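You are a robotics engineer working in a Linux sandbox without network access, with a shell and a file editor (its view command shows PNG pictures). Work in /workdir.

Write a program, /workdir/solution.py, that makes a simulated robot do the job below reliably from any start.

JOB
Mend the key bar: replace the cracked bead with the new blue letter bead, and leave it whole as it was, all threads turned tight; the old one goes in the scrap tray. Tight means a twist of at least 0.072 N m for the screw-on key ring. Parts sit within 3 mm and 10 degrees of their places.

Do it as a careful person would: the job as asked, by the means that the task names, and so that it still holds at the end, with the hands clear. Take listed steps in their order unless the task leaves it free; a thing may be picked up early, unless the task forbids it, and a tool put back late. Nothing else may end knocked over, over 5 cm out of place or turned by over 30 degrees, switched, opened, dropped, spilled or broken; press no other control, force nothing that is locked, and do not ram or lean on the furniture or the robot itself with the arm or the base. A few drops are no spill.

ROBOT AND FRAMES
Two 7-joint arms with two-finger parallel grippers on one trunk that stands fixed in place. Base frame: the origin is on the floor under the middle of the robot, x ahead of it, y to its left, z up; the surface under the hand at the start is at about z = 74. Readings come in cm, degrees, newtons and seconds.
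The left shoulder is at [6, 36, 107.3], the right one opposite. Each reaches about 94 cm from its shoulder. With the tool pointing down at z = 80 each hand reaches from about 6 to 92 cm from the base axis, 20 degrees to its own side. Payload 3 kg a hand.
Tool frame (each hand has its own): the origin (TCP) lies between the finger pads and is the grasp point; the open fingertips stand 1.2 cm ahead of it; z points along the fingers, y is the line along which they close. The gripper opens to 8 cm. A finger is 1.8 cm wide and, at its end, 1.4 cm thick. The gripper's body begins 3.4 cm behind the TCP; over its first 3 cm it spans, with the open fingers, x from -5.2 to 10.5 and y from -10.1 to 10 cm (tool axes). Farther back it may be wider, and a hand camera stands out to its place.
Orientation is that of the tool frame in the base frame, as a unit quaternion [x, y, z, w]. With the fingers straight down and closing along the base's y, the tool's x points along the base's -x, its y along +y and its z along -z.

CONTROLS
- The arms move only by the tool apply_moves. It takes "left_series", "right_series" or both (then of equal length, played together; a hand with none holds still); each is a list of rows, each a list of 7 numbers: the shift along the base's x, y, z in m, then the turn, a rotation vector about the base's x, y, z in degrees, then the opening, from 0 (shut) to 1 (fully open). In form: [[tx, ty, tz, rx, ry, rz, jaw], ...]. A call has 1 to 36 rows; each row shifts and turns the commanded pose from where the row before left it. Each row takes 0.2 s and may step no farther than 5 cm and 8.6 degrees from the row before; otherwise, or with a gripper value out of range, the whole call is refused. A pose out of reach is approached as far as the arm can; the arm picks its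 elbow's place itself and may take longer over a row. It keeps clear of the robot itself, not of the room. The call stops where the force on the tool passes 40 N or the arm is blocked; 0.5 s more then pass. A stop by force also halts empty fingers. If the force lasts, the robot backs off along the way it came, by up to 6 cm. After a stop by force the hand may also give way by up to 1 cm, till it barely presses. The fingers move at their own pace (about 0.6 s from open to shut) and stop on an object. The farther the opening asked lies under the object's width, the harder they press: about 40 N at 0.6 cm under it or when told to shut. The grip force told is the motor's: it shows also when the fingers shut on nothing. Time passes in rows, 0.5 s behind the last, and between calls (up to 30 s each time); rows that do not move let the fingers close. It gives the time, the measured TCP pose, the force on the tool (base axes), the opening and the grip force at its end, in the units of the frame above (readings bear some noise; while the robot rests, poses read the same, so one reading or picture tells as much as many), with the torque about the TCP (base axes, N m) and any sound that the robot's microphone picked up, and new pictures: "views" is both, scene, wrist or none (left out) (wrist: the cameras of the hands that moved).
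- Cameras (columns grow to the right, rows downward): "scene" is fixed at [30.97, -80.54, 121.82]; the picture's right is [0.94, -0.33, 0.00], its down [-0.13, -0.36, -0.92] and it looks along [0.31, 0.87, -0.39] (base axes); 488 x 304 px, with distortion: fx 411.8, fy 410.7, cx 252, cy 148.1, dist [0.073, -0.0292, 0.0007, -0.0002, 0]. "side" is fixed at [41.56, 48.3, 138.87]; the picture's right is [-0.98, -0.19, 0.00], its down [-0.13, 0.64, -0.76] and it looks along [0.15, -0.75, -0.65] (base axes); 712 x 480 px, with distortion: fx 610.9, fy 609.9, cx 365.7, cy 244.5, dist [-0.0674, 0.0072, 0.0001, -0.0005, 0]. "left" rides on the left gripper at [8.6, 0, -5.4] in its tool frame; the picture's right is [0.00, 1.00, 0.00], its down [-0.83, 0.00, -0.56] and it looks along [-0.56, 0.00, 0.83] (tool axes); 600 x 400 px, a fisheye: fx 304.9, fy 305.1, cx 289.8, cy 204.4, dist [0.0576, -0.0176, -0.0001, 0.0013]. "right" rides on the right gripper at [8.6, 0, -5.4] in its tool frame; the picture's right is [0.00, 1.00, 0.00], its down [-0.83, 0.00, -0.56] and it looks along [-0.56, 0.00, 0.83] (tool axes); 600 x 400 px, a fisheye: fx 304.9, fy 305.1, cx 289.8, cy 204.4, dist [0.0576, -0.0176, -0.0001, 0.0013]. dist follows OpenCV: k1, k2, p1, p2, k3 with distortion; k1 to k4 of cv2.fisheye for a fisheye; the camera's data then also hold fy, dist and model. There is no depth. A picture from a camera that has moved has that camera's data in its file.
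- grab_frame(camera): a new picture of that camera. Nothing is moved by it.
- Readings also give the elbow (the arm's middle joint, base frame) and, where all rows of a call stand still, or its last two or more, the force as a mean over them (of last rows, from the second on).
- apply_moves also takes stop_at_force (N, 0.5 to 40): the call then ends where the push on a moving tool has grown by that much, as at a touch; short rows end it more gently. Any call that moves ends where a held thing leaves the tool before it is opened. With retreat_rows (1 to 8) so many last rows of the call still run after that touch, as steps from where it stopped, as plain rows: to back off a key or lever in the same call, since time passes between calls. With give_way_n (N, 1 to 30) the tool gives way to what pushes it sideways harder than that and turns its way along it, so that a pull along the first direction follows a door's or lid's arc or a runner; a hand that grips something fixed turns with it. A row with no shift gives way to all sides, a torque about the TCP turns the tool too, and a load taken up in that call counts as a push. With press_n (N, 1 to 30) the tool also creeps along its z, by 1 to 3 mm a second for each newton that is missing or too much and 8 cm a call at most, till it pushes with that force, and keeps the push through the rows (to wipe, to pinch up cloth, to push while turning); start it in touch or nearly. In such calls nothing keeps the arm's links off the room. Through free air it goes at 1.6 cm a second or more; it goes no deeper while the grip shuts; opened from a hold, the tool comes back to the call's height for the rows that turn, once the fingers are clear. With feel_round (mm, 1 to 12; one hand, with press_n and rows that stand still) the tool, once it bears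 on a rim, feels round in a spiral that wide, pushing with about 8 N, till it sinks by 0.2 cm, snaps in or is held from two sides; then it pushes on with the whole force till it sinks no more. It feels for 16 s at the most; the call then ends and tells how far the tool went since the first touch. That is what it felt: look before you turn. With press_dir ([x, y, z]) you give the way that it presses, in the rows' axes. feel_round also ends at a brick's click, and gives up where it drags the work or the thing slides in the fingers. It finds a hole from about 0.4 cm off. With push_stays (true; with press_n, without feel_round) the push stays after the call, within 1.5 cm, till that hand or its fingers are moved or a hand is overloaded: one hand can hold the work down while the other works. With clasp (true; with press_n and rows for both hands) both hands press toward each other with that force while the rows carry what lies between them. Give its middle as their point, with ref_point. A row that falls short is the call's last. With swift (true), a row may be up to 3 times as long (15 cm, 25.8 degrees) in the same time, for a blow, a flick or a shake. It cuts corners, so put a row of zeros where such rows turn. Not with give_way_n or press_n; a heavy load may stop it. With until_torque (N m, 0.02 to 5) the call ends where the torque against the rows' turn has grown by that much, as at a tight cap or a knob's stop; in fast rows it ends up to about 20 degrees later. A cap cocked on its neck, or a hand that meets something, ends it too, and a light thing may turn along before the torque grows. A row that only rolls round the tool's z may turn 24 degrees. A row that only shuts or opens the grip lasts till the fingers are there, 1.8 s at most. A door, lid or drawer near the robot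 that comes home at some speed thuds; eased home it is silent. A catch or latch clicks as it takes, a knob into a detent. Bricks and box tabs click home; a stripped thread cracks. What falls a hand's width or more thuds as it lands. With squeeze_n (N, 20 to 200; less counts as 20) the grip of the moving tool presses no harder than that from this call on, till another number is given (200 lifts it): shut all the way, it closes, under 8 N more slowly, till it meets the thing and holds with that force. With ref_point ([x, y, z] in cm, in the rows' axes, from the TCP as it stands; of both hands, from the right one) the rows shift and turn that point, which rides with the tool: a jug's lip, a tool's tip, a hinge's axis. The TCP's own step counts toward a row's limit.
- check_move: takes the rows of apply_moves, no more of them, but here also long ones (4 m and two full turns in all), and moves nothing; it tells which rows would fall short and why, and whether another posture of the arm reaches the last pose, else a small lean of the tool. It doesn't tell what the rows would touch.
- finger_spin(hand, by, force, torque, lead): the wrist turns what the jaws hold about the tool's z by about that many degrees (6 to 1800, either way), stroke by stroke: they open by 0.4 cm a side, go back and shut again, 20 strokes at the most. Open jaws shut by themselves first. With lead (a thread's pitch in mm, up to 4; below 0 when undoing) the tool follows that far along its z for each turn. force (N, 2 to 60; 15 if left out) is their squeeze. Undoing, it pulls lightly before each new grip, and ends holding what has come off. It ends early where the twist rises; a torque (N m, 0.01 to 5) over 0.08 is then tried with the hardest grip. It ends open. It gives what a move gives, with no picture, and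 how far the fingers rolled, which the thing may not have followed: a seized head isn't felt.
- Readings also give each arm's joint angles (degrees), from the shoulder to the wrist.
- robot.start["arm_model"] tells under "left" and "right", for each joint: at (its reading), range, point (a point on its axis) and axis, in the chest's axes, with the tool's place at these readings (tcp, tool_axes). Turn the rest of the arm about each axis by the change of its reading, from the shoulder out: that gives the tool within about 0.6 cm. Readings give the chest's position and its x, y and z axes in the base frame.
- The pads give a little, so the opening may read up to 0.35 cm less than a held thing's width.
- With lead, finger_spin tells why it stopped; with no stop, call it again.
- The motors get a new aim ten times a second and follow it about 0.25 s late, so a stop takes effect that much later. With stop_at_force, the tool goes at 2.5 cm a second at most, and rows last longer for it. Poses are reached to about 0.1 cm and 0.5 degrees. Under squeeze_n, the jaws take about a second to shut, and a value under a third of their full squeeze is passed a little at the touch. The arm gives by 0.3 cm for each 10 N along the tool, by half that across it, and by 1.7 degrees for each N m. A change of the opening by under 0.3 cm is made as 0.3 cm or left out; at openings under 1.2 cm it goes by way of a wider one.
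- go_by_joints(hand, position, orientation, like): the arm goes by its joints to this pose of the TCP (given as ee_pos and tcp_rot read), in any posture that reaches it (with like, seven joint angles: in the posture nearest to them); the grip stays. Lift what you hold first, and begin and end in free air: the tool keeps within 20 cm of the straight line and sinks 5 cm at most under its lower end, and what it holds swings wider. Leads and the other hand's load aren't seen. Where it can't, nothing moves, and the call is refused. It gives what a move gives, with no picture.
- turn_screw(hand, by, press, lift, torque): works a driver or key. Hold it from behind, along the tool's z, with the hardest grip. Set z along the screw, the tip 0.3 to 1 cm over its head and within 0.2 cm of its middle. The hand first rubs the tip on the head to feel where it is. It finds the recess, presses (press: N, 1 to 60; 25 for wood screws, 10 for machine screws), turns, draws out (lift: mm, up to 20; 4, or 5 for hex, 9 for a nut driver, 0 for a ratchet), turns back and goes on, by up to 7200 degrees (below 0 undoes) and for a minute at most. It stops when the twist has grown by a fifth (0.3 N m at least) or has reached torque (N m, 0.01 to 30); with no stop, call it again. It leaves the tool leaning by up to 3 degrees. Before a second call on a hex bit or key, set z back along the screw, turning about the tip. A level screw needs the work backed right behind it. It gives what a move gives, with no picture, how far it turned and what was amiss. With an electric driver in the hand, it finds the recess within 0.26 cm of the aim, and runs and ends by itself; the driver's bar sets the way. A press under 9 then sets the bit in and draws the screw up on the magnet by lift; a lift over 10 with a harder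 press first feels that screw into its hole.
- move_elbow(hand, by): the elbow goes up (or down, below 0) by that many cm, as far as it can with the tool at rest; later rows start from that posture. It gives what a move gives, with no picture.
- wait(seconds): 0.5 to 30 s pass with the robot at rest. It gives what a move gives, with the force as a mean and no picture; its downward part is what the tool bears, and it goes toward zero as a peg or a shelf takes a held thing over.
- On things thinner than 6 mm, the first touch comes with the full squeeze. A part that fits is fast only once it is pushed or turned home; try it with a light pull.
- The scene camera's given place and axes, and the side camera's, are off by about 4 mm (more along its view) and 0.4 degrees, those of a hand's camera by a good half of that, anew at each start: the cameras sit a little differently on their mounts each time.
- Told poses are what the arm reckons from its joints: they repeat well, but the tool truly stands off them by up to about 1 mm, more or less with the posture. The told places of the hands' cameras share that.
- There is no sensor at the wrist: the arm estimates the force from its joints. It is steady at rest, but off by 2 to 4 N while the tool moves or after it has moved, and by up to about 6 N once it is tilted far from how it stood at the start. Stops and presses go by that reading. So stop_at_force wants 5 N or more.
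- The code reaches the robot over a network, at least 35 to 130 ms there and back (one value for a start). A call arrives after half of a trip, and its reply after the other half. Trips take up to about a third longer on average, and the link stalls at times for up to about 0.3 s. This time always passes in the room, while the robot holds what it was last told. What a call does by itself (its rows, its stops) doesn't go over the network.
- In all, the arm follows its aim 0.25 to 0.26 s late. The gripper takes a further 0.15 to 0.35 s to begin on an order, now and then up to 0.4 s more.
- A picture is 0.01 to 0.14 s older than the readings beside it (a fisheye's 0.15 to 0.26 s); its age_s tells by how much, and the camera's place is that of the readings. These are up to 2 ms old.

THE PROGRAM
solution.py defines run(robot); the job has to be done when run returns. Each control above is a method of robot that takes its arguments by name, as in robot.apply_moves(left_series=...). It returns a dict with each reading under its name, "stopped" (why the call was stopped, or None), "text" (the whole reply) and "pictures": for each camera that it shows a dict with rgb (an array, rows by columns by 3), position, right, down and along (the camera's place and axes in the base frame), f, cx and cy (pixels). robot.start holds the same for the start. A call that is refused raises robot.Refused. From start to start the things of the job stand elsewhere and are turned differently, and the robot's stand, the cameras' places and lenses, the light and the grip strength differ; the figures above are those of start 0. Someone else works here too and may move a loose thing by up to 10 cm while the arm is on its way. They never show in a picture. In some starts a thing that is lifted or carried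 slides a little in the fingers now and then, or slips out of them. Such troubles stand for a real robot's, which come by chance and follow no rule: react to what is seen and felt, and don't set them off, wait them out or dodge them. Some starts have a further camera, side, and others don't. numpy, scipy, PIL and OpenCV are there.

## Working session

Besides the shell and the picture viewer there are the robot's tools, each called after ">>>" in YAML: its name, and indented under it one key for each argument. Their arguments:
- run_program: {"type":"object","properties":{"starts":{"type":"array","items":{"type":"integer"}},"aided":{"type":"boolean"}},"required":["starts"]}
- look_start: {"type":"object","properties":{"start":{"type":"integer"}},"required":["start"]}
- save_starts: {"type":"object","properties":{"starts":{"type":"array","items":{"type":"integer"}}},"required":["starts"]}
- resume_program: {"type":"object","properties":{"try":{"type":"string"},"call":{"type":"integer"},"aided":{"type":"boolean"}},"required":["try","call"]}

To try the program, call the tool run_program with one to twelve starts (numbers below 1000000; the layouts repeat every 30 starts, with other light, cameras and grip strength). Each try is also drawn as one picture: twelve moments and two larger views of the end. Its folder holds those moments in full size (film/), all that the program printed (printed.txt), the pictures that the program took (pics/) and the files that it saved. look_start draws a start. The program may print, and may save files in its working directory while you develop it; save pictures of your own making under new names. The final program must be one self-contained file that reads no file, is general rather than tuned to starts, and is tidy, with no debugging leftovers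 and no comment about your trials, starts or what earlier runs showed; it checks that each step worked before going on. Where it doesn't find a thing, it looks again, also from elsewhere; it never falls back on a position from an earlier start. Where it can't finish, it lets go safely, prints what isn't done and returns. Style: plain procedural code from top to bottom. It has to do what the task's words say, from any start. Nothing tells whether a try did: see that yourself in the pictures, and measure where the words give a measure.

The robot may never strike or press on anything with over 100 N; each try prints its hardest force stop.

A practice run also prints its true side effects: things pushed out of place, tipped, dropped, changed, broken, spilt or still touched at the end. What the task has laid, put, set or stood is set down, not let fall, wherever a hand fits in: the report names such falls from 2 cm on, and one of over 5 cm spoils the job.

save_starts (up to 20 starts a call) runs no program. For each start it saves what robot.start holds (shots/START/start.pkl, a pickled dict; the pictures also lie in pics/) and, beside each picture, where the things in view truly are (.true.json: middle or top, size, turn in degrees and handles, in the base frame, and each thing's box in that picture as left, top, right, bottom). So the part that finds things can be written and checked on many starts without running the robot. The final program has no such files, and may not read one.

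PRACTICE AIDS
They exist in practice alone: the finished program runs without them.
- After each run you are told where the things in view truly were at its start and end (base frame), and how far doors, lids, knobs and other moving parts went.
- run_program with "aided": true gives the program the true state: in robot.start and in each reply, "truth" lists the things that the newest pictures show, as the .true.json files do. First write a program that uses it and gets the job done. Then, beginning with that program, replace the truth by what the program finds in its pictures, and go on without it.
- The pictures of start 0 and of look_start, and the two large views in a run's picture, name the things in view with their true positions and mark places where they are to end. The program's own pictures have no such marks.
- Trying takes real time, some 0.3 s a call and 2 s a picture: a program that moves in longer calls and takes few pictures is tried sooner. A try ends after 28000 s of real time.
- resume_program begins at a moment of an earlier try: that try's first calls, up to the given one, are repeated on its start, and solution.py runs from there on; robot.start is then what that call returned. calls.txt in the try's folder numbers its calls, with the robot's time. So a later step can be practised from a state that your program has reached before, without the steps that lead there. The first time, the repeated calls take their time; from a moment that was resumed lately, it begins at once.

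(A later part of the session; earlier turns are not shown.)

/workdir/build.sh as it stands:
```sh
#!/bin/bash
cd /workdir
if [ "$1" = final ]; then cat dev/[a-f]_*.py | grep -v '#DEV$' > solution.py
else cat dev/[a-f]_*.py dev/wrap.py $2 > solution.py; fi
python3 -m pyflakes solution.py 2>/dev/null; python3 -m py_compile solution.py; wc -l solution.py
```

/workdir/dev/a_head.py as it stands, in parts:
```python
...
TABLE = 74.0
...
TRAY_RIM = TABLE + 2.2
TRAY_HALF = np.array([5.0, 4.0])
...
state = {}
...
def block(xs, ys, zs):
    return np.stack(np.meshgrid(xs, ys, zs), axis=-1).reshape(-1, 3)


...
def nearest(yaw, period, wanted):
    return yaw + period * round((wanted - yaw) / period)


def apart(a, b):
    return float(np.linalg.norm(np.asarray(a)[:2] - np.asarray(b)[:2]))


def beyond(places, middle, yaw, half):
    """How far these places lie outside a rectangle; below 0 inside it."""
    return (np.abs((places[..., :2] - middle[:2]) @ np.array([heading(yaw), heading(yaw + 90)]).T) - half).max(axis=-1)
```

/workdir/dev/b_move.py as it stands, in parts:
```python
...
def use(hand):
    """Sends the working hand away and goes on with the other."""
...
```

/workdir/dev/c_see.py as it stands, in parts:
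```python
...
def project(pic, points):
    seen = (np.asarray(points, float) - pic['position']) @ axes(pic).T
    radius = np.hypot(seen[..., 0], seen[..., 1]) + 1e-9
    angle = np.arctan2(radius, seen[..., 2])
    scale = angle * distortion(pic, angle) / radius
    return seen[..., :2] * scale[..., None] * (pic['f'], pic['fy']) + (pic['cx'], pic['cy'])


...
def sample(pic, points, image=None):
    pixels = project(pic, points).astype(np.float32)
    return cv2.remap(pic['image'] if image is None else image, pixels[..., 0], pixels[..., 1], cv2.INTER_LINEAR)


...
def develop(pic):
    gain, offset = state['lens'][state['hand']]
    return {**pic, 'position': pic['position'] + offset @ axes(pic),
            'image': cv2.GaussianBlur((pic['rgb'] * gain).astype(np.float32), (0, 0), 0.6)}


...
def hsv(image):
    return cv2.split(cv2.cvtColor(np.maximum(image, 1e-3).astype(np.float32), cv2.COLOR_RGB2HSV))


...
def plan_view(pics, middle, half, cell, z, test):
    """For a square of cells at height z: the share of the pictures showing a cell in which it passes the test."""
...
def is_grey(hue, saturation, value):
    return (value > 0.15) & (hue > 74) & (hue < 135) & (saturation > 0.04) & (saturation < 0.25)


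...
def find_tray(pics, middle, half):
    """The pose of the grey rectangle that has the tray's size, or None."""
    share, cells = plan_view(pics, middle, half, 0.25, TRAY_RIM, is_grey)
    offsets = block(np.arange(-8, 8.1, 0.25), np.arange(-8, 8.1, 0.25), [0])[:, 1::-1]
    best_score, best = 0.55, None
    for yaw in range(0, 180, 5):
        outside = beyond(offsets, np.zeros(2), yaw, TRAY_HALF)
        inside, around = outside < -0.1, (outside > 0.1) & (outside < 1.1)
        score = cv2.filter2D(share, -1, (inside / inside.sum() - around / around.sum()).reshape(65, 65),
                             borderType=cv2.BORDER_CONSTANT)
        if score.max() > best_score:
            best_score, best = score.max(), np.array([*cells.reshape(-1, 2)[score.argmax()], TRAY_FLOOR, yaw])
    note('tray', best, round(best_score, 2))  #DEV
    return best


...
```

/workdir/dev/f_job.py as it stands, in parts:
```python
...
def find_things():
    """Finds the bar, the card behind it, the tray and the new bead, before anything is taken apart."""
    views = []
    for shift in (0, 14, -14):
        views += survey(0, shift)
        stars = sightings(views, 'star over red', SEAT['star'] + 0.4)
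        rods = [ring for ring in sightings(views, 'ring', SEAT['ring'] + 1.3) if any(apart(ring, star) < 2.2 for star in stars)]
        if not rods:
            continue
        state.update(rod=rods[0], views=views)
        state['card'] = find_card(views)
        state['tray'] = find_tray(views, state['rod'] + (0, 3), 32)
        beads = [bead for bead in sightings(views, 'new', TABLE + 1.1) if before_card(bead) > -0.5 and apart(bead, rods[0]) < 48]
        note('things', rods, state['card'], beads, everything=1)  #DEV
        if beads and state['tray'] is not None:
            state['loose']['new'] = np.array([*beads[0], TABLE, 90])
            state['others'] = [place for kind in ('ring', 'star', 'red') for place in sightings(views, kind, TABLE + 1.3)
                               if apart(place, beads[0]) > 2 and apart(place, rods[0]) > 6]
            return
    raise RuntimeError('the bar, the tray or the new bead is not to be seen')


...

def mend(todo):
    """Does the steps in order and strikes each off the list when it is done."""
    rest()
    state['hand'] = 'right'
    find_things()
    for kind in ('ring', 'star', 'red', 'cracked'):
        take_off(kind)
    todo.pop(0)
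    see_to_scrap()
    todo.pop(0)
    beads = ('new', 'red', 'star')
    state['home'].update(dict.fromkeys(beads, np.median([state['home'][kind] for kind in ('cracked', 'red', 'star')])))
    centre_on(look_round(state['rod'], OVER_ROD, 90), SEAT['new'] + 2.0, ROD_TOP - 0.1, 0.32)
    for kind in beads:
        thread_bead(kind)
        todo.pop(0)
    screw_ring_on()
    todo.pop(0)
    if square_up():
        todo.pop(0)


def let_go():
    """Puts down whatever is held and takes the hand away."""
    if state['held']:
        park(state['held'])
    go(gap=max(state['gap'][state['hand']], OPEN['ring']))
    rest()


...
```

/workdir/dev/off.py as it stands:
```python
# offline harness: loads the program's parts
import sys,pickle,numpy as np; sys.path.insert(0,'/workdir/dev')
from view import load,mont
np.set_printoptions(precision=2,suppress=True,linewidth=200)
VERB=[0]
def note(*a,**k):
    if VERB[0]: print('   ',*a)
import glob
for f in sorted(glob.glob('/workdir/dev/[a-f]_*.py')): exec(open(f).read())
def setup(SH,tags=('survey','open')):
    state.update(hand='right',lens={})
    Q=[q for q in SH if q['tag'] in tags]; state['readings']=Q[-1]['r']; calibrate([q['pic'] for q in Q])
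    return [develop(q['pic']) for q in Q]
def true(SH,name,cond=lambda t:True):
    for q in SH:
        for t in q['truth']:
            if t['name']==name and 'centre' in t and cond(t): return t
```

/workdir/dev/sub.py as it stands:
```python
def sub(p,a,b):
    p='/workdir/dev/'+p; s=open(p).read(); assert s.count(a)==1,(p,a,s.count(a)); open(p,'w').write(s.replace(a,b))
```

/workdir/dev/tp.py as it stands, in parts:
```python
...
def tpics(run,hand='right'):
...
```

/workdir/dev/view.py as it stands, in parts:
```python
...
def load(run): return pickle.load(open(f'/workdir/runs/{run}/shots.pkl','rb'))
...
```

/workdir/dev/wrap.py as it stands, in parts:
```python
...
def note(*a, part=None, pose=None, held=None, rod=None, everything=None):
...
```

```bash
cd /workdir && cat > dev/traydata.py <<'E'
exec(open('/workdir/dev/tp.py').read())
def true_tray(n):
    for f in glob.glob(f'/workdir/shots/{n%30}/pics/*.true.json'):
        for t in json.load(open(f))['things']:
            if 'tray' in t['name'] and 'scrap' in t['name']: return t
def true_bar(n):
    for f in glob.glob(f'/workdir/shots/{n%30}/pics/*.true.json'):
        for t in json.load(open(f))['things']:
            if t['name']=='bead bar': return t
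def cases(pattern):
    for d in sorted(sum((glob.glob(f'/workdir/runs/{p}_start*') for p in pattern),[])):
        run=os.path.basename(d); n=int(run.split('start')[1])
        if not os.path.exists(d+'/log.txt'): continue
        L=open(d+'/log.txt').read().split('\n')
        if not any(' lens ' in l for l in L): continue
        P=tpics(run); keys=sorted(P); t=true_tray(n); hands=0
        for i,l in enumerate(L):
            if ' lens ' in l: hands+=1
            if hands>1: break
            m=re.match(r'\d+ #(\d+) tray',l)
            if not m: continue
            c=int(m[1]); 
            ks=[k for k in keys if k>0]
            yield run,c,t,true_bar(n),P,L,i
E
cat > /tmp/t2.py <<'E'
exec(open('/workdir/dev/traydata.py').read())
for n in range(30): print(n,true_tray(n))
E
python3 /tmp/t2.py; grep -n -B3 -A1 ' tray ' runs/044_start39/log.txt | cut -c1-200; ls runs/044_start39/pics | grep png | tr '\n' ' '; sed -n 215,225p runs/044_start39/calls.txt
```

```text
0 {'name': 'scrap tray', 'top': [56.5, 3.5, 74.4], 'size': [9.0, 7.0], 'yaw': -90.0}
1 {'name': 'scrap tray', 'top': [66.5, -1.5, 74.4], 'size': [9.0, 7.0], 'yaw': -90.0}
2 {'name': 'scrap tray', 'top': [66.5, 13.5, 74.4], 'size': [9.0, 7.0], 'yaw': -90.0}
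3 {'name': 'scrap tray', 'top': [75.2, 2.6, 74.4], 'size': [9.0, 7.0], 'yaw': 38.0}
4 {'name': 'scrap tray', 'top': [76.5, 18.5, 74.4], 'size': [9.0, 7.0], 'yaw': -90.0}
5 {'name': 'scrap tray', 'top': [66.5, 3.5, 74.4], 'size': [9.0, 7.0], 'yaw': -90.0}
6 {'name': 'scrap tray', 'top': [85.3, -1.1, 74.4], 'size': [9.0, 7.0], 'yaw': 98.0}
7 {'name': 'scrap tray', 'top': [66.5, -1.5, 74.4], 'size': [9.0, 7.0], 'yaw': -90.0}
8 {'name': 'scrap tray', 'top': [56.5, 8.5, 74.4], 'size': [9.0, 7.0], 'yaw': -90.0}
9 {'name': 'scrap tray', 'top': [70.7, 4.7, 74.4], 'size': [9.0, 7.0], 'yaw': 62.0}
10 {'name': 'scrap tray', 'top': [61.5, 13.5, 74.4], 'size': [9.0, 7.0], 'yaw': -90.0}
11 {'name': 'scrap tray', 'top': [71.5, 13.5, 74.4], 'size': [9.0, 7.0], 'yaw': -90.0}
12 {'name': 'scrap tray', 'top': [61.5, 3.5, 74.4], 'size': [9.0, 7.0], 'yaw': -90.0}
13 {'name': 'scrap tray', 'top': [71.5, 18.5, 74.4], 'size': [9.0, 7.0], 'yaw': -90.0}
14 {'name': 'scrap tray', 'top': [71.5, 18.5, 74.4], 'size': [9.0, 7.0], 'yaw': -90.0}
15 {'name': 'scrap tray', 'top': [61.5, 3.5, 74.4], 'size': [9.0, 7.0], 'yaw': -90.0}
16 {'name': 'scrap tray', 'top': [66.5, 13.5, 74.4], 'size': [9.0, 7.0], 'yaw': -90.0}
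17 {'name': 'scrap tray', 'top': [56.5, 8.5, 74.4], 'size': [9.0, 7.0], 'yaw': -90.0}
18 {'name': 'scrap tray', 'top': [71.5, 18.5, 74.4], 'size': [9.0, 7.0], 'yaw': -90.0}
19 {'name': 'scrap tray', 'top': [61.5, 13.5, 74.4], 'size': [9.0, 7.0], 'yaw': -90.0}
20 {'name': 'scrap tray', 'top': [71.5, 8.5, 74.4], 'size': [9.0, 7.0], 'yaw': -90.0}
21 {'name': 'scrap tray', 'top': [61.5, 13.5, 74.4], 'size': [9.0, 7.0], 'yaw': -90.0}
22 {'name': 'scrap tray', 'top': [61.5, 13.5, 74.4], 'size': [9.0, 7.0], 'yaw': -90.0}
23 {'name': 'scrap tray', 'top': [72.1, -22.9, 74.4], 'size': [9.0, 7.0], 'yaw': -172.0}
24 {'name': 'scrap tray', 'top': [71.3, -3.7, 74.4], 'size': [9.0, 7.0], 'yaw': 114.0}
25 {'name': 'scrap tray', 'top': [71.5, 8.5, 74.4], 'size': [9.0, 7.0], 'yaw': -90.0}
26 {'name': 'scrap tray', 'top': [61.5, 3.5, 74.4], 'size': [9.0, 7.0], 'yaw': -90.0}
27 {'name': 'scrap tray', 'top': [71.5, 3.5, 74.4], 'size': [9.0, 7.0], 'yaw': -90.0}
28 {'name': 'scrap tray', 'top': [67.2, -16.3, 74.4], 'size': [9.0, 7.0], 'yaw': 88.0}
29 {'name': 'scrap tray', 'top': [71.5, 13.5, 74.4], 'size': [9.0, 7.0], 'yaw': -90.0}
1-9 #9 lens [169.88 166.   192.85] [ 0.33 -0.31 -0.2 ]
2:9 #9 tray [70.54  4.55 74.4  60.  ] 0.87
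3-9 #9 things [([77.79, -1.95])] (([90.68,  3.17]), ([1.  , 0.03])) [([71.5 , -4.68])]
--
34-209 #166 side 20 [0.02 0.03 0.04] 0.2
35-209 #166 rod [78.51 -1.61]  ERR [ 0.01 -0.11] yaw-87.0 tilt0
36-216 #172 gripped cracked 1.35 41.0 [78.47 -1.58 83.76]  HELD [ 0.03 -0.02 -1.46] yaw-91.0 tilt0 BAR z75.2 yaw-87.0 tilt0
37:222 #175 tray None 0.55
38-222 #176 choice 0 0.0 [70.54  4.55 75.85  0.    0.  ] 2.1 0.0
39-229 #180 setting cracked 0.02 [-1.0, -3.0, 5.7]  HELD [-0.01  0.1  -1.47] yaw180.0 tilt0
40-236 #188 fit cracked [70.69  4.55 74.03 -0.27] 2.1  ERR [ 0.09 -0.05 -0.37 -0.27] tilt0
41:240 #190 tray [70.54  4.55 74.4  60.  ] 0.62
42-246 #196 side 23 [0.   0.01 0.01] 0.22
000_left.png 000_right.png 000_scene.png 000_side.png 003_right.png 006_right.png 008_right.png 010_right.png 017_right.png 019_right.png 024_right.png 070_right.png 072_right.png 074_right.png 082_right.png 084_right.png 086_right.png 094_right.png 096_right.png 098_right.png 106_right.png 108_right.png 109_right.png 118_right.png 120_right.png 121_right.png 129_right.png 131_right.png 132_right.png 135_right.png 136_right.png 143_right.png 151_right.png 153_right.png 157_right.png 165_right.png 172_right.png 175_right.png 179_right.png 186_right.png 194_right.png 196_right.png 202_right.png 206_right.png 211_right.png 218_right.png 220_right.png 222_right.png 227_right.png 229_right.png 233_right.png 235_right.png 239_right.png 242_right.png 256_right.png 262_right.png 268_right.png 271_right.png 276_right.png 278_right.png 287_right.png 289_right.png 294_right.png 296_right.png 299_right.png 305_right.png 307_right.png 311_right.png 313_right.png 318_right.png 320_right.png 327_right.png 329_right.png 336_right.png 338_right.png 342_right.png 347_right.png 349_right.png 353_right.png 355_right.png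 360_right.png 363_right.png 371_right.png 373_right.png 378_right.png 381_right.png 384_right.png 389_right.png 391_right.png 395_right.png 397_right.png 403_right.png 405_right.png 415_right.png 417_right.png 427_right.png 429_right.png 432_right.png 434_right.png 436_right.png 437_right.png 445_right.png 451_right.png 458_right.png 464_right.png 471_right.png 477_right.png 484_right.png 490_right.png 497_right.png 503_right.png 509_right.png 516_right.png 519_right.png 525_right.png 527_right.png 533_right.png 535_right.png 540_right.png 542_right.png 555_right.png 564_right.png 566_right.png 577_right.png 594_right.png 602_right.png 604_right.png 608_right.png 609_scene.png 215 266.8 s apply_moves
216 267.6 s apply_moves
217 268.4 s apply_moves
218 269.2 s apply_moves
219 271.2 s apply_moves
220 272.3 s apply_moves
221 272.4 s grab_frame
222 272.6 s check_move
223 272.6 s check_move
224 274.6 s apply_moves
225 276.7 s apply_moves
```

```bash
cd /workdir && cat > dev/traydata.py <<'E'
exec(open('/workdir/dev/tp.py').read())
def true_thing(n,name):
    for f in glob.glob(f'/workdir/shots/{n%30}/pics/*.true.json'):
        for t in json.load(open(f))['things']:
            if t['name']==name: return t
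def build():
  D=[]
  for d in sorted(sum((glob.glob(f'/workdir/runs/{p}_start*') for p in ('012','015','023','037','041','044')),[])):
    run=os.path.basename(d); n=int(run.split('start')[1])
    if not os.path.exists(d+'/log.txt'): continue
    L=open(d+'/log.txt').read().split('\n')
    if not any(' lens ' in l for l in L): continue
    grabs=[int(l.split()[0]) for l in open(d+'/calls.txt') if 'grab_frame' in l]
    files=sorted(f for f in glob.glob(d+'/pics/*.json') if 'true' not in f and not os.path.basename(f).startswith('000'))
    if len(files)!=len(grabs): print('count',run,len(files),len(grabs))
    F=dict(zip(grabs,files)); lens=[]
    for l in L:
        if ' lens ' in l:
            v=[float(x) for x in re.findall(r'-?\d+\.?\d*',l.split('lens')[1])]; lens.append((1/np.array(v[:3]),np.array(v[3:6])))
        m=re.match(r'\d+ #(\d+) tray',l)
        if not m: continue
        fs=[F[g] for g in grabs if g<=int(m[1]) and g in F][-4:]
        high=json.load(open(fs[-1]))['position'][2]>110
        if not high: fs=fs[-1:]
        hand='left' if 'left' in fs[-1] else 'right'
        t=true_thing(n,'scrap tray'); b=true_thing(n,'bead bar')
        D.append(dict(run=run,call=int(m[1]),files=fs,lens=lens[-1] if hand=='left' else lens[0],tray=np.array([*t['top'],t['yaw']]),rod=np.array(b['centre'][:2]),old=l))
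  return D
def load_case(c):
    state.update(hand='right',lens={'right':c['lens']},rod=c['rod']); V=[]
    for f in c['files']:
        p=json.load(open(f)); p={k:np.array(v) if isinstance(v,list) else v for k,v in p.items()}
        p['rgb']=cv2.imread(f[:-4]+'png')[:,:,::-1]; V.append(develop(p))
    return V
if not os.path.exists('/workdir/dev/tray.pkl'): pickle.dump(build(),open('/workdir/dev/tray.pkl','wb'))
D=pickle.load(open('/workdir/dev/tray.pkl','rb'))
E
cat > /tmp/t2.py <<'E'
exec(open('/workdir/dev/traydata.py').read())
print(len(D),sum(len(c['files'])==4 for c in D))
import matplotlib; matplotlib.use('Agg'); import matplotlib.pyplot as plt
A=[];B=[];tiles=[]
for c in D:
    V=load_case(c); t=c['tray']
    steps=np.arange(-8,8.01,.125); g=block(steps,steps,[TRAY_RIM])+(*t[:2],0); o=beyond(g,t,t[3],TRAY_HALF)
    for v in V:
        px=project(v,g); ok=(px[...,0]>5)&(px[...,0]<580)&(px[...,1]>3)&(px[...,1]<280)
        im=sample(v,g.reshape(129,129,3)); h,s,val=[x.ravel() for x in hsv(im)]
        if (ok&(o<-1.2)).sum()>50: A.append([np.median(x[ok&(o<-1.2)]) for x in (h,s,val)]+[len(V)])
        if (ok&(o>1.2)).sum()>50: B.append([np.median(x[ok&(o>1.2)]) for x in (h,s,val)]+[len(V)])
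        if len(V)==1: tiles.append(np.clip(im*170*(ok.reshape(129,129,1)*.6+.4),0,255).astype(np.uint8))
A=np.array(A);B=np.array(B)
f,a=plt.subplots(1,2,figsize=(14,6))
for X,m in((A,'o'),(B,'x')):
    a[0].scatter(X[:,0],X[:,1],c=X[:,3],marker=m,s=10); a[1].scatter(X[:,2],X[:,1],c=X[:,3],marker=m,s=10)
plt.savefig('/tmp/a.png')
tiles=tiles[-80:]; tiles+=[tiles[0]*0]*(-len(tiles)%10)
cv2.imwrite('/tmp/b.png',np.vstack([np.hstack(tiles[i:i+10]) for i in range(0,len(tiles),10)])[:,:,::-1])
E
python3 /tmp/t2.py
```

```text
Traceback (most recent call last):
  File "/tmp/t2.py", line 1, in <module>
    exec(open('/workdir/dev/traydata.py').read())
    ~~~~^^^^^^^^^^^^^^^^^^^^^^^^^^^^^^^^^^^^^^^^^
  File "<string>", line 35, in <module>
  File "<string>", line 27, in build
TypeError: 'NoneType' object is not subscriptable
```

```bash
cd /workdir && rm -f dev/tray.pkl; sed -i "s/b=true_thing(n,'bead bar')/b=true_thing(n,'bead bar') or true_thing(n,'star bead') or true_thing(n,'screw-on key ring') or print('nobar',n) or {'centre':t['top']}/" dev/traydata.py; python3 /tmp/t2.py
```

```text
173 66Traceback (most recent call last):
  File "/tmp/t2.py", line 3, in <module>
    import matplotlib; matplotlib.use('Agg'); import matplotlib.pyplot as plt
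    ^^^^^^^^^^^^^^^^^
ModuleNotFoundError: No module named 'matplotlib'
```

```bash
cd /workdir && python3 - <<'E'
s=open('/tmp/t2.py').read()
s=s.replace("import matplotlib; matplotlib.use('Agg'); import matplotlib.pyplot as plt\n","")
a=s.index("f,a=plt"); b=s.index("tiles=tiles[-80:]")
s=s[:a]+"""for nm,X in (('in',A),('out',B)):
    for k in (1,4):
        print(nm,k); print(np.percentile(X[X[:,3]==k][:,:3],[0,2,10,50,90,98,100],axis=0).T.round(3).tolist())
"""+s[b:]
open('/tmp/t2.py','w').write(s)
E
python3 /tmp/t2.py
```

```text
173 66
in 1
[[72.845, 76.65, 79.233, 84.073, 95.671, 111.785, 131.638], [0.062, 0.077, 0.086, 0.113, 0.13, 0.135, 0.162], [0.495, 0.546, 0.58, 0.685, 1.229, 1.32, 1.351]]
in 4
[[75.526, 76.833, 81.515, 91.596, 128.327, 147.77, 181.02], [0.049, 0.07, 0.075, 0.106, 0.132, 0.137, 0.139], [0.43, 0.467, 0.543, 0.701, 1.067, 1.325, 1.631]]
out 1
[[91.865, 103.514, 209.08, 237.871, 253.913, 263.857, 264.842], [0.006, 0.006, 0.007, 0.011, 0.029, 0.063, 0.076], [0.629, 0.685, 0.813, 0.878, 0.941, 0.995, 1.008]]
out 4
[[61.97, 85.395, 105.431, 216.944, 234.529, 242.99, 253.28], [0.005, 0.005, 0.006, 0.008, 0.018, 0.05, 0.113], [0.724, 0.834, 0.897, 0.984, 1.06, 1.094, 1.185]]
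```

View /tmp/b.png

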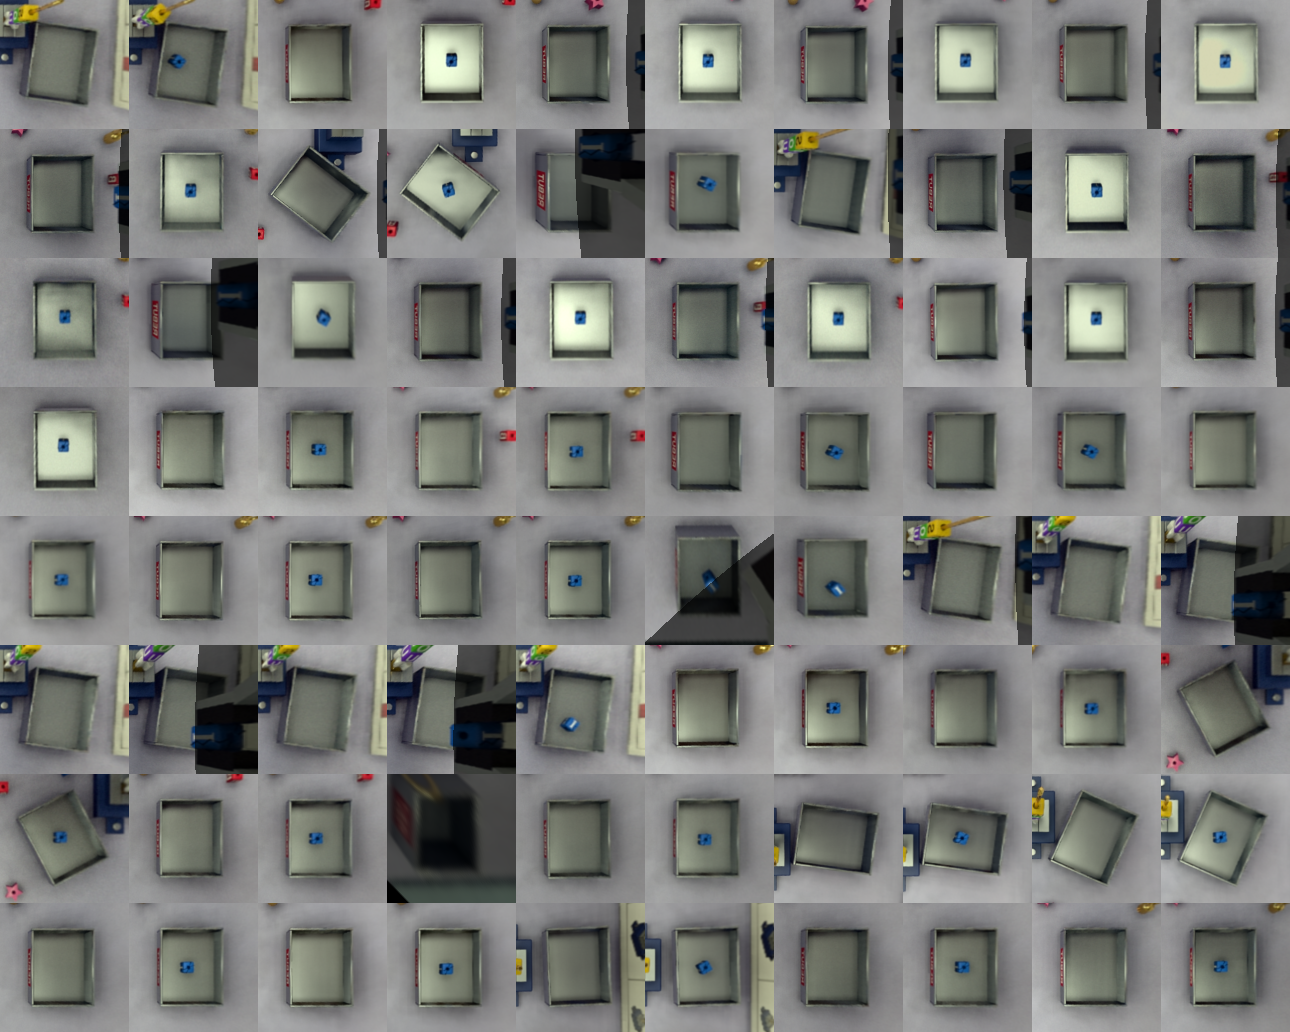

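```bash
cd /workdir && cat > /tmp/t3.py <<'E'
exec(open('/workdir/dev/traydata.py').read())
offsets = block(np.arange(-8, 8.1, 0.25), np.arange(-8, 8.1, 0.25), [0])[:, 1::-1]
K={}
for yaw in range(0,180,5):
    o=beyond(offsets,np.zeros(2),yaw,TRAY_HALF); i,a=o<-0.1,(o>0.1)&(o<1.1)
    K[yaw]=(i/i.sum()-a/a.sum()).reshape(65,65)
variants={'old':(74,135),'a':(74,200),'b':(70,200),'c':(66,200)}
R={k:[] for k in variants}
for c in D:
    V=load_case(c); t=c['tray']
    mid,half=(c['rod']+(0,3),32) if len(V)==4 else (t[:2]+(.3,-.2),14)
    for nm,(lo,hi) in variants.items():
        share,cells=plan_view(V,mid,half,0.25,TRAY_RIM,lambda h,s,v:(v>0.15)&(h>lo)&(h<hi)&(s>0.04)&(s<0.25))
        S=np.array([cv2.filter2D(share,-1,K[y],borderType=cv2.BORDER_CONSTANT if nm=='old' else cv2.BORDER_REPLICATE) for y in K])
        m=S.max(0); d=np.linalg.norm(cells-t[:2],axis=-1); k=np.unravel_index(np.where(d<4,m,-1).argmax(),m.shape)
        yaw=5*S[:,k[0],k[1]].argmax()
        R[nm].append((len(V),m[k],m[d>7].max(),d[k],abs(nearest(yaw,180,t[3])-t[3])))
for nm in R:
    X=np.array(R[nm])
    for n in (4,1):
        Y=X[X[:,0]==n]; print(nm,n,'true',np.sort(Y[:,1])[:14],'med',np.median(Y[:,1]).round(2),'false',np.sort(Y[:,2])[-4:],'err',np.sort(Y[Y[:,1]>.55,3])[-4:],np.sort(Y[Y[:,1]>.55,4])[-4:])
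pickle.dump(R,open('/tmp/R.pkl','wb'))
E
time python3 /tmp/t3.py
```

```text
old 4 true [0.4  0.48 0.56 0.59 0.66 0.67 0.68 0.68 0.69 0.69 0.71 0.71 0.71 0.72] med 0.83 false [0.5  0.51 0.54 0.56] err [0.52 0.52 0.56 0.57] [2. 2. 2. 2.]
old 1 true [0.   0.37 0.42 0.5  0.5  0.5  0.51 0.51 0.52 0.55 0.6  0.61 0.62 0.63] med 0.85 false [0.16 0.18 0.2  0.23] err [0.36 0.49 0.64 2.71] [3. 3. 3. 3.]
a 4 true [0.72 0.73 0.74 0.74 0.77 0.8  0.81 0.81 0.82 0.83 0.84 0.85 0.85 0.85] med 0.91 false [0.49 0.5  0.51 0.54] err [0.52 0.52 0.56 0.57] [2. 2. 2. 2.]
a 1 true [0.   0.42 0.52 0.54 0.55 0.55 0.56 0.57 0.58 0.63 0.65 0.67 0.68 0.7 ] med 0.91 false [0.5  0.5  0.53 0.62] err [1.46 2.46 2.98 2.98] [3. 3. 3. 3.]
b 4 true [0.73 0.74 0.74 0.75 0.78 0.84 0.85 0.85 0.85 0.87 0.87 0.87 0.87 0.87] med 0.91 false [0.52 0.53 0.53 0.55] err [0.52 0.52 0.56 0.57] [2. 2. 2. 2.]
b 1 true [0.   0.42 0.55 0.55 0.56 0.62 0.63 0.64 0.65 0.68 0.71 0.71 0.73 0.74] med 0.92 false [0.5  0.5  0.53 0.62] err [0.97 2.46 2.98 3.23] [3. 3. 3. 3.]
c 4 true [0.74 0.75 0.75 0.75 0.79 0.84 0.85 0.85 0.85 0.87 0.87 0.87 0.88 0.88] med 0.92 false [0.52 0.53 0.53 0.55] err [0.52 0.52 0.56 0.57] [2. 2. 2. 2.]
c 1 true [0.   0.42 0.54 0.55 0.55 0.64 0.68 0.7  0.71 0.73 0.74 0.74 0.77 0.77] med 0.93 false [0.5  0.5  0.53 0.62] err [0.45 0.49 0.83 1.46] [3. 3. 3. 3.]
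real	1m27.430s
user	1m25.847s
sys	0m1.669s
```

```bash
cd /workdir && cat > /tmp/e.py <<'E'
exec(open('/workdir/dev/sub.py').read())
sub('c_see.py',"(hue > 74) & (hue < 135) & (saturation > 0.04)","(hue > 66) & (hue < 200) & (saturation > 0.04)")
sub('c_see.py','''    """The pose of the grey rectangle that has the tray's size, or None."""
    share, cells = plan_view(pics, middle, half, 0.25, TRAY_RIM, is_grey)
''','''    """The pose of the grey rectangle of the tray's size that has table round it, or None."""
    grey, cells = plan_view(pics, middle, half, 0.25, TRAY_RIM, is_grey)
    table, _ = plan_view(pics, middle, half, 0.25, TRAY_RIM, is_table)
''')
sub('c_see.py','''    best_score, best = 0.55, None
    for yaw in range(0, 180, 5):
        outside = beyond(offsets, np.zeros(2), yaw, TRAY_HALF)
        inside, around = outside < -0.1, (outside > 0.1) & (outside < 1.1)
        score = cv2.filter2D(share, -1, (inside / inside.sum() - around / around.sum()).reshape(65, 65),
                             borderType=cv2.BORDER_CONSTANT)
''','''    best_score, best = 0.6, None
    for yaw in range(0, 180, 5):
        outside = beyond(offsets, np.zeros(2), yaw, TRAY_HALF).reshape(65, 65)
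        inside, around = (band / band.sum() for band in (outside < -0.1, (outside > 0.1) & (outside < 1.1)))
        score = cv2.filter2D(grey, -1, inside - around) - np.maximum(0.5 - cv2.filter2D(table, -1, around), 0)
''')
sub('f_job.py','''            state['loose']['new'] = np.array([*beads[0], TABLE, 90])
''','''            beads.sort(key=lambda bead: apart(bead, rods[0]) < 6)
            state['loose']['new'] = np.array([*beads[0], TABLE, 90])
''')
E
python3 /tmp/e.py; cat > /tmp/t3.py <<'E'
exec(open('/workdir/dev/traydata.py').read())
offsets = block(np.arange(-8, 8.1, 0.25), np.arange(-8, 8.1, 0.25), [0])[:, 1::-1]
K={}
for yaw in range(0,180,5):
    o=beyond(offsets,np.zeros(2),yaw,TRAY_HALF).reshape(65,65); i,a=o<-0.1,(o>0.1)&(o<1.1)
    K[yaw]=(i/i.sum(),a/a.sum())
R=[]
for c in D:
    V=load_case(c); t=c['tray']
    mid,half=(c['rod']+(0,3),32) if len(V)==4 else (t[:2]+(.3,-.2),14)
    if c['run']=='044_start48' and len(V)==1: mid=np.array([42.75,-25.95])
    g,cells=plan_view(V,mid,half,0.25,TRAY_RIM,is_grey); tb,_=plan_view(V,mid,half,0.25,TRAY_RIM,is_table)
    T=np.array([cv2.filter2D(tb,-1,K[y][1]) for y in K])
    S=np.array([cv2.filter2D(g,-1,K[y][0]-K[y][1]) for y in K])-np.maximum(.5-T,0)
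    m=S.max(0); d=np.linalg.norm(cells-t[:2],axis=-1); k=np.unravel_index(np.where(d<4,m,-1).argmax(),m.shape)
    y=S[:,k[0],k[1]].argmax()
    R.append((len(V),m[k],m[d>7].max(),d[k],abs(nearest(5*y,180,t[3])-t[3]),T[y,k[0],k[1]]))
    if m[k]<.7 or m[d>7].max()>.45: print(c['run'],c['call'],np.array(R[-1]))
X=np.array(R)
for n in (4,1):
    Y=X[X[:,0]==n]; print(n,'true',np.sort(Y[:,1])[:14],'med',np.median(Y[:,1]).round(2),'false',np.sort(Y[:,2])[-4:],'err',np.sort(Y[Y[:,1]>.6,3])[-4:],np.sort(Y[Y[:,1]>.6,4])[-4:],'table',np.sort(Y[:,5])[:12])
E
time python3 /tmp/t3.py
```

```text
012_start11 9 [4.   0.92 0.47 0.5  0.   0.9 ]
012_start11 182 [1.   0.98 0.61 0.21 0.   0.96]
012_start11 195 [1.   0.92 0.48 0.07 0.   1.  ]
012_start14 9 [4.   0.91 0.52 0.35 0.   0.9 ]
012_start16 184 [1.   0.98 0.55 0.3  0.   0.93]
012_start16 196 [1.   0.97 0.58 0.07 0.   1.  ]
012_start17 191 [1.   0.97 0.6  0.28 0.   0.95]
012_start17 203 [1.   0.97 0.53 0.07 0.   1.  ]
012_start19 9 [4.   0.95 0.51 0.25 0.   0.94]
012_start19 190 [1.   0.96 0.55 0.21 0.   0.94]
012_start19 202 [1.   0.97 0.54 0.07 0.   1.  ]
012_start3 9 [4.   0.91 0.55 0.36 2.   0.93]
012_start4 9 [4.   0.92 0.51 0.52 0.   0.88]
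012_start6 9 [4.   0.74 0.52 0.34 2.   0.82]
012_start9 9 [4.   0.96 0.52 0.49 2.   0.99]
015_start11 9 [4.   0.92 0.54 0.5  0.   0.9 ]
015_start11 182 [1.   0.98 0.62 0.28 0.   0.94]
015_start11 195 [1.   0.92 0.55 0.21 0.   1.  ]
015_start12 9 [4.   0.97 0.46 0.15 0.   0.94]
015_start13 180 [1.   0.99 0.65 0.07 0.   0.91]
015_start13 193 [1.   0.97 0.46 0.07 0.   1.  ]
015_start14 9 [4.   0.89 0.55 0.35 0.   0.9 ]
015_start14 182 [1.   0.97 0.66 0.21 0.   0.91]
015_start14 196 [1.   0.97 0.46 0.21 0.   1.  ]
015_start16 185 [1.   0.99 0.59 0.21 0.   0.97]
015_start16 197 [1.   0.98 0.57 0.21 0.   1.  ]
015_start18 9 [4.   0.9  0.54 0.25 0.   0.89]
015_start18 187 [1.   0.98 0.67 0.21 0.   0.92]
015_start18 200 [1.   0.96 0.46 0.07 0.   1.  ]
015_start3 9 [4.   0.91 0.54 0.49 2.   0.92]
015_start4 9 [4.   0.92 0.52 0.52 0.   0.89]
015_start4 196 [1.   0.96 0.61 0.28 0.   0.88]
015_start4 221 [1.   0.93 0.59 0.83 0.   0.88]
015_start6 9 [4.   0.75 0.52 0.34 2.   0.83]
015_start7 182 [1.   0.74 0.59 0.21 0.   0.94]
015_start7 202 [1.   0.9  0.58 0.21 0.   1.  ]
023_start1 177 [1.   0.93 0.68 0.21 0.   0.94]
023_start10 9 [4.   0.96 0.51 0.15 0.   0.93]
023_start10 179 [1.   0.89 0.71 0.21 0.   0.95]
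023_start10 192 [1.   0.97 0.47 0.28 0.   1.  ]
023_start2 186 [1.   0.92 0.73 0.28 0.   0.95]
023_start2 199 [1.   0.74 0.53 0.21 0.   1.  ]
023_start8 181 [1.   0.89 0.65 0.21 0.   0.95]
023_start8 194 [1.   0.97 0.52 0.28 0.   1.  ]
037_start33 9 [4.   0.94 0.53 0.38 2.   0.92]
037_start34 9 [4.   0.85 0.57 0.29 0.   0.88]
037_start34 181 [ 1.    0.42  0.58  2.2  30.    0.62]
037_start34 190 [4.   0.85 0.58 0.29 0.   0.87]
037_start34 205 [1.   0.9  0.69 0.28 0.   0.91]
037_start36 9 [4.   0.75 0.59 0.57 2.   0.8 ]
037_start41 9 [4.   0.87 0.56 0.25 0.   0.88]
037_start41 179 [1.   0.89 0.65 0.21 0.   0.82]
037_start41 192 [1.   0.9  0.58 0.07 0.   1.  ]
037_start42 9 [4.   0.94 0.46 0.29 0.   0.94]
037_start42 183 [1.   0.88 0.64 0.21 0.   0.97]
037_start42 196 [1.   0.97 0.48 0.21 0.   1.  ]
037_start44 9 [4.   0.87 0.56 0.35 0.   0.9 ]
037_start44 173 [1.   0.71 0.57 1.46 0.   0.68]
037_start44 182 [4.   0.87 0.55 0.35 0.   0.9 ]
037_start46 183 [1.   0.82 0.72 0.28 0.   0.94]
037_start46 196 [1.   0.98 0.52 0.21 0.   1.  ]
037_start47 179 [1.   0.89 0.62 0.28 0.   0.96]
037_start47 192 [1.   0.97 0.55 0.07 0.   1.  ]
037_start51 9 [4.   0.95 0.51 0.25 0.   0.94]
037_start51 185 [1.   0.91 0.71 0.21 0.   0.95]
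037_start51 198 [1.   0.97 0.56 0.07 0.   1.  ]
037_start57 9 [4.   0.94 0.56 0.25 0.   0.9 ]
037_start57 191 [1.   0.77 0.7  0.28 0.   0.95]
037_start57 204 [1.   0.97 0.58 0.21 0.   1.  ]
041_start11 9 [4.   0.93 0.48 0.5  0.   0.9 ]
041_start11 190 [1.   0.97 0.65 0.28 0.   0.94]
041_start11 205 [1.   0.95 0.61 0.07 0.   0.94]
041_start12 9 [4.   0.97 0.46 0.15 0.   0.94]
041_start12 181 [1.   0.98 0.62 0.21 0.   0.97]
041_start12 196 [1.   0.96 0.55 0.21 0.   0.97]
041_start13 177 [1.   0.96 0.64 0.07 0.   0.91]
041_start13 192 [1.   0.95 0.64 0.21 0.   0.94]
041_start14 9 [4.   0.88 0.52 0.35 0.   0.9 ]
041_start14 173 [1.   0.94 0.7  0.21 0.   0.91]
041_start14 188 [1.   0.93 0.65 0.21 0.   0.91]
041_start16 193 [1.   0.97 0.66 0.28 0.   0.97]
041_start16 208 [1.   0.95 0.57 0.21 0.   0.97]
041_start19 9 [4.   0.95 0.51 0.25 0.   0.93]
041_start19 187 [1.   0.92 0.6  0.21 0.   0.94]
041_start19 202 [1.   0.94 0.54 0.21 0.   0.94]
041_start22 9 [4.   0.98 0.49 0.29 0.   0.95]
041_start22 185 [1.   0.96 0.63 0.21 0.   0.97]
041_start22 200 [1.   0.95 0.55 0.21 0.   0.97]
041_start4 9 [4.   0.91 0.51 0.52 0.   0.88]
041_start4 189 [1.   0.55 0.38 0.95 0.   0.54]
041_start4 198 [4.   0.84 0.51 0.52 0.   0.88]
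041_start4 206 [4.   0.89 0.51 0.52 0.   0.88]
041_start4 240 [1.   0.92 0.6  0.28 0.   0.88]
041_start6 9 [4.   0.75 0.52 0.34 2.   0.82]
041_start6 254 [1.   0.64 0.15 2.46 3.   0.51]
041_start6 265 [4.   0.9  0.63 0.32 2.   0.89]
041_start6 294 [ 1.    0.51  0.21  1.95 27.    0.5 ]
041_start6 305 [4.   0.88 0.6  0.34 2.   0.89]
041_start6 334 [ 1.    0.53  0.19  1.7  22.    0.5 ]
041_start6 343 [4.   0.88 0.54 0.32 2.   0.88]
041_start7 185 [1.   0.68 0.69 0.21 0.   0.94]
041_start7 209 [1.   0.7  0.6  0.21 0.   0.94]
044_start30 176 [1.   0.89 0.65 0.21 0.   0.96]
044_start30 191 [1.   0.89 0.6  0.21 0.   0.97]
044_start39 9 [4.   0.92 0.51 0.28 2.   0.99]
044_start45 9 [4.   0.95 0.46 0.35 0.   0.93]
044_start45 187 [1.   0.9  0.63 0.21 0.   0.94]
044_start45 202 [1.   0.91 0.55 0.21 0.   0.94]
044_start48 9 [4.   0.88 0.55 0.35 0.   0.89]
044_start48 198 [ 1.   -0.75  0.31 72.42 45.    0.  ]
044_start50 9 [4.   0.96 0.55 0.35 0.   0.9 ]
044_start50 189 [1.   0.99 0.64 0.21 0.   0.96]
044_start50 204 [1.   0.96 0.54 0.21 0.   0.97]
044_start53 9 [4.   0.79 0.45 0.38 2.   0.77]
044_start54 9 [4.   0.85 0.51 0.3  1.   0.84]
044_start55 9 [4.   0.96 0.5  0.25 0.   0.89]
044_start55 179 [1.   0.95 0.62 0.21 0.   0.95]
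044_start55 194 [1.   0.93 0.57 0.21 0.   0.97]
044_start56 192 [1.   0.9  0.62 0.21 0.   0.97]
044_start56 207 [1.   0.89 0.54 0.21 0.   0.97]
044_start59 9 [4.   0.89 0.47 0.35 0.   0.9 ]
044_start59 179 [1.   0.9  0.63 0.21 0.   0.94]
044_start59 194 [1.   0.91 0.6  0.21 0.   0.94]
044_start65 179 [1.   0.96 0.61 0.21 0.   0.97]
044_start65 194 [1.   0.95 0.55 0.07 0.   0.94]
4 true [0.74 0.75 0.75 0.75 0.79 0.84 0.85 0.85 0.85 0.87 0.87 0.87 0.88 0.88] med 0.92 false [0.58 0.59 0.6  0.63] err [0.52 0.52 0.56 0.57] [2. 2. 2. 2.] table [0.77 0.8  0.82 0.82 0.83 0.84 0.87 0.87 0.88 0.88 0.88 0.88]
1 true [-0.75  0.42  0.51  0.53  0.55  0.64  0.68  0.7   0.71  0.73  0.74  0.74  0.77  0.77] med 0.93 false [0.71 0.71 0.72 0.73] err [0.49 0.83 1.46 2.46] [3. 3. 3. 3.] table [0.   0.5  0.5  0.51 0.54 0.62 0.68 0.82 0.83 0.84 0.86 0.86]
real	0m50.327s
user	0m48.157s
sys	0m2.298s
```

```bash
cd /workdir && cat > /tmp/e.py <<'E'
exec(open('/workdir/dev/sub.py').read())
sub('c_see.py','''        score = cv2.filter2D(grey, -1, inside - around) - np.maximum(0.5 - cv2.filter2D(table, -1, around), 0)
''','''        score = (cv2.filter2D(grey, -1, inside - around, borderType=cv2.BORDER_CONSTANT)
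                 - np.maximum(0.7 - cv2.filter2D(table, -1, around, borderType=cv2.BORDER_CONSTANT), 0))
''')
E
python3 /tmp/e.py; sed -i 's/K\[y\]\[1\]) for/K[y][1],borderType=cv2.BORDER_CONSTANT) for/g; s/np.maximum(.5-T/np.maximum(.7-T/; s/m\[d>7\].max()>.45/m[d>7].max()>.5/' /tmp/t3.py; time python3 /tmp/t3.py
```

```text
037_start34 181 [1.   0.39 0.12 3.95 0.   0.68]
041_start4 189 [ 1.    0.49  0.17  3.62 45.    0.7 ]
041_start6 254 [1.   0.45 0.12 2.46 3.   0.51]
041_start6 294 [ 1.    0.31  0.13  1.95 27.    0.5 ]
041_start6 334 [ 1.    0.33  0.12  1.95 27.    0.5 ]
041_start7 185 [1.   0.68 0.07 0.21 0.   0.94]
041_start7 209 [1.   0.7  0.06 0.21 0.   0.94]
044_start48 198 [ 1.   -0.75  0.27 72.42 45.   -0.  ]
4 true [0.74 0.75 0.75 0.75 0.79 0.84 0.85 0.85 0.85 0.87 0.87 0.87 0.88 0.88] med 0.92 false [0.27 0.27 0.28 0.29] err [0.52 0.52 0.56 0.57] [2. 2. 2. 2.] table [0.77 0.8  0.82 0.82 0.83 0.84 0.87 0.87 0.88 0.88 0.88 0.88]
1 true [-0.75  0.31  0.33  0.39  0.45  0.49  0.68  0.7   0.7   0.73  0.74  0.74  0.77  0.77] med 0.93 false [0.15 0.15 0.17 0.27] err [0.3  0.49 0.83 1.71] [3. 3. 3. 3.] table [-0.    0.5   0.5   0.51  0.68  0.7   0.7   0.82  0.83  0.84  0.86  0.86]
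real	0m53.517s
user	0m51.026s
sys	0m2.582s
```

```bash
cd /workdir && sed -i 's/best_score, best = 0.6, None/best_score, best = 0.58, None/' dev/c_see.py && cat > /tmp/e.py <<'E'
exec(open('/workdir/dev/sub.py').read())
sub('f_job.py','''        mend(todo)
    except (RuntimeError, robot.Refused) as trouble:
''','''        mend(todo)
    except Exception as trouble:
        import traceback; note(traceback.format_exc())  #DEV
''')
sub('f_job.py','''        let_go()
    except (RuntimeError, robot.Refused) as trouble:
''','''        let_go()
    except Exception as trouble:
''')
E
python3 /tmp/e.py; ./build.sh dev; cat dig.py xs.sh
```

```text
1445 solution.py
import sys,re,glob,os,numpy as np
# digest of logs: N=14 python3 dig.py RUN [starts]
def nums(s): return np.array([float(x) for x in re.findall(r'-?\d+\.?\d*(?:e[-+]?\d+)?',s)])
ds=[f'runs/{sys.argv[1]}_start{s}' for s in sys.argv[2:]] or sorted(glob.glob(f'runs/{sys.argv[1]}_start*'),key=lambda d:int(d.split('start')[1]))
for d in ds:
    L=open(d+'/log.txt').read().split('\n'); out=[]; spins=0; ent=''
    for l in L:
        m=re.match(r'(\d+) #(\d+) (.*)',l)
        if not m: out.append(l[:150]) if l.strip() else 0; continue
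        t,n,b=m.groups(); b=re.sub(r' +',' ',b); w=b.split()[0]; tag=f'[{t}s#{n}] '
        if w=='STOP':
            if ('changed by' not in b and 'left the tool' not in b) or 'heard' in b: out.append(tag+re.sub(r'stopped in row \d+ |\(\w+ hand\): ','',b)[:130])
        elif w in('LOST','REFUSED','Traceback','SHORT','nochoice','==='): out.append(tag+b[:130])
        elif w=='fit':
            mis=float(b.split(']')[1].split()[0])
            e=nums(b.split('ERR')[1].split('tilt')[0]) if 'ERR' in b else np.zeros(4)
            tilt=int(b.split('tilt')[1]) if 'ERR' in b else 0
            k=b.split()[1]
            if k=='on': pass
            elif (k=='toppled')!=(tilt>45) and k in('ring','toppled'):
                if mis<3: out.append(tag+b[:120])
            elif mis>2.8 or abs(e[:2]).max()>.35 and k!='toppled' or abs(e[3])>7 and tilt<5 and k!='ring': out.append(tag+b[:120])
        elif w=='rod' and 'ERR' in b and abs(nums(b.split('ERR')[1])[:2]).max()>.19: out.append(tag+b[:100])
        elif w=='aim' and ' 0 0 ' not in b: out.append(tag+b[:110])
        elif w=='aim' and 'HELD' in b:
            h=nums(b.split('HELD')[1]); z=-1.62 if 'ring' in b else -1.45
            if abs(h[2]-z)>.17 or h[4]>2: out.append(tag+'SLID '+b[:12]+b.split('HELD')[1][:40])
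        elif w=='choice':
            c=nums(b)
            if c[1]>2.5 or abs(c[7])>0 and 0: out.append(tag+b[:100])
        elif w=='gripped' and not(1.25<float(b.split()[2])<1.5 or 2.15<float(b.split()[2])<2.35): out.append(tag+b[:120])
        elif w=='setting' and abs(float(b.split()[2]))>.25: out.append(tag+b[:110])
        elif w=='seat' and abs(float(b.split()[1]))>.25: out.append(tag+b[:110])
        elif w=='off': ent+=f' off{float(b.split()[2]):.0f}'
        elif w=='pinch': ent+=f' p{b.split()[1][0]}{float(b.split()[2]):.0f}/{b.split()[4]}'
        elif w=='spin':
            spins+=1
            if 'None' not in b[:60]: ent+=f' spin{spins}@{nums(b)[3]:.0f}'
        elif w=='right': ent+=' END '+' '.join(f"{a[:1]}{float(y):.0f}"+(f't{tl}' if tl not in('0','1') else '') for a,y,tl in re.findall(r"\('([\w\- ]+)', (-?[\d.]+), (\d+)",b))
        elif w=='END': ent+=f' {t}s'
    P=open(d+'/printed.txt').read().strip().split('\n')
    print(d[5:],ent,'|',' '.join(P[-2:])[:150]); [print('    ',o) for o in out[:int(os.environ.get('N',14))]]
#!/bin/bash
# very short experiment digest
python3 - "$1" <<'PY'
import re,sys
o=''
for l in open(f'/workdir/runs/{sys.argv[1]}/log.txt'):
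    m=re.match(r'(\d+) #(\d+) (.*)',l)
    if not m: o+=' '+l.strip()[:90] if 'Error' in l else ''; continue
    b=re.sub(' +',' ',m[3]).replace('[ ','['); w=b.split(); t=re.search(r'tilt(\d+)',b); t='t'+t[1] if t else ''
    if w[0]=='===': o+=('\n' if 'HAVE' not in b else ' ')+f'#{m[2]} '+b[4:].split('HELD')[0]+t
    elif w[0]=='nochoice': o+=f' no:{w[3]}'
    elif w[0]=='choice':
        p=[float(x) for x in re.findall(r'-?[\d.]+',b.split('[')[1].split(']')[0])]
        o+=f' ({p[0]:.0f},{p[1]:.0f},{p[3]:.0f},{p[4]:.0f})'+(f'c{w[2]}' if float(w[2])>3.5 else '')
    elif w[0]=='gripped': o+=f' G{w[2]}{t}'
    elif w[0]=='setting': o+=f' S{w[2]}{t}'
    elif w[0] in('dragged','released'): o+=f' {w[0][0].upper()}{t}'
    elif w[0] in('LOST','SHORT','REFUSED'): o+=' '+w[0]
    elif w[0]=='STOP' and 'limit' in b: o+=' FORCE'
print(o)
PY
```

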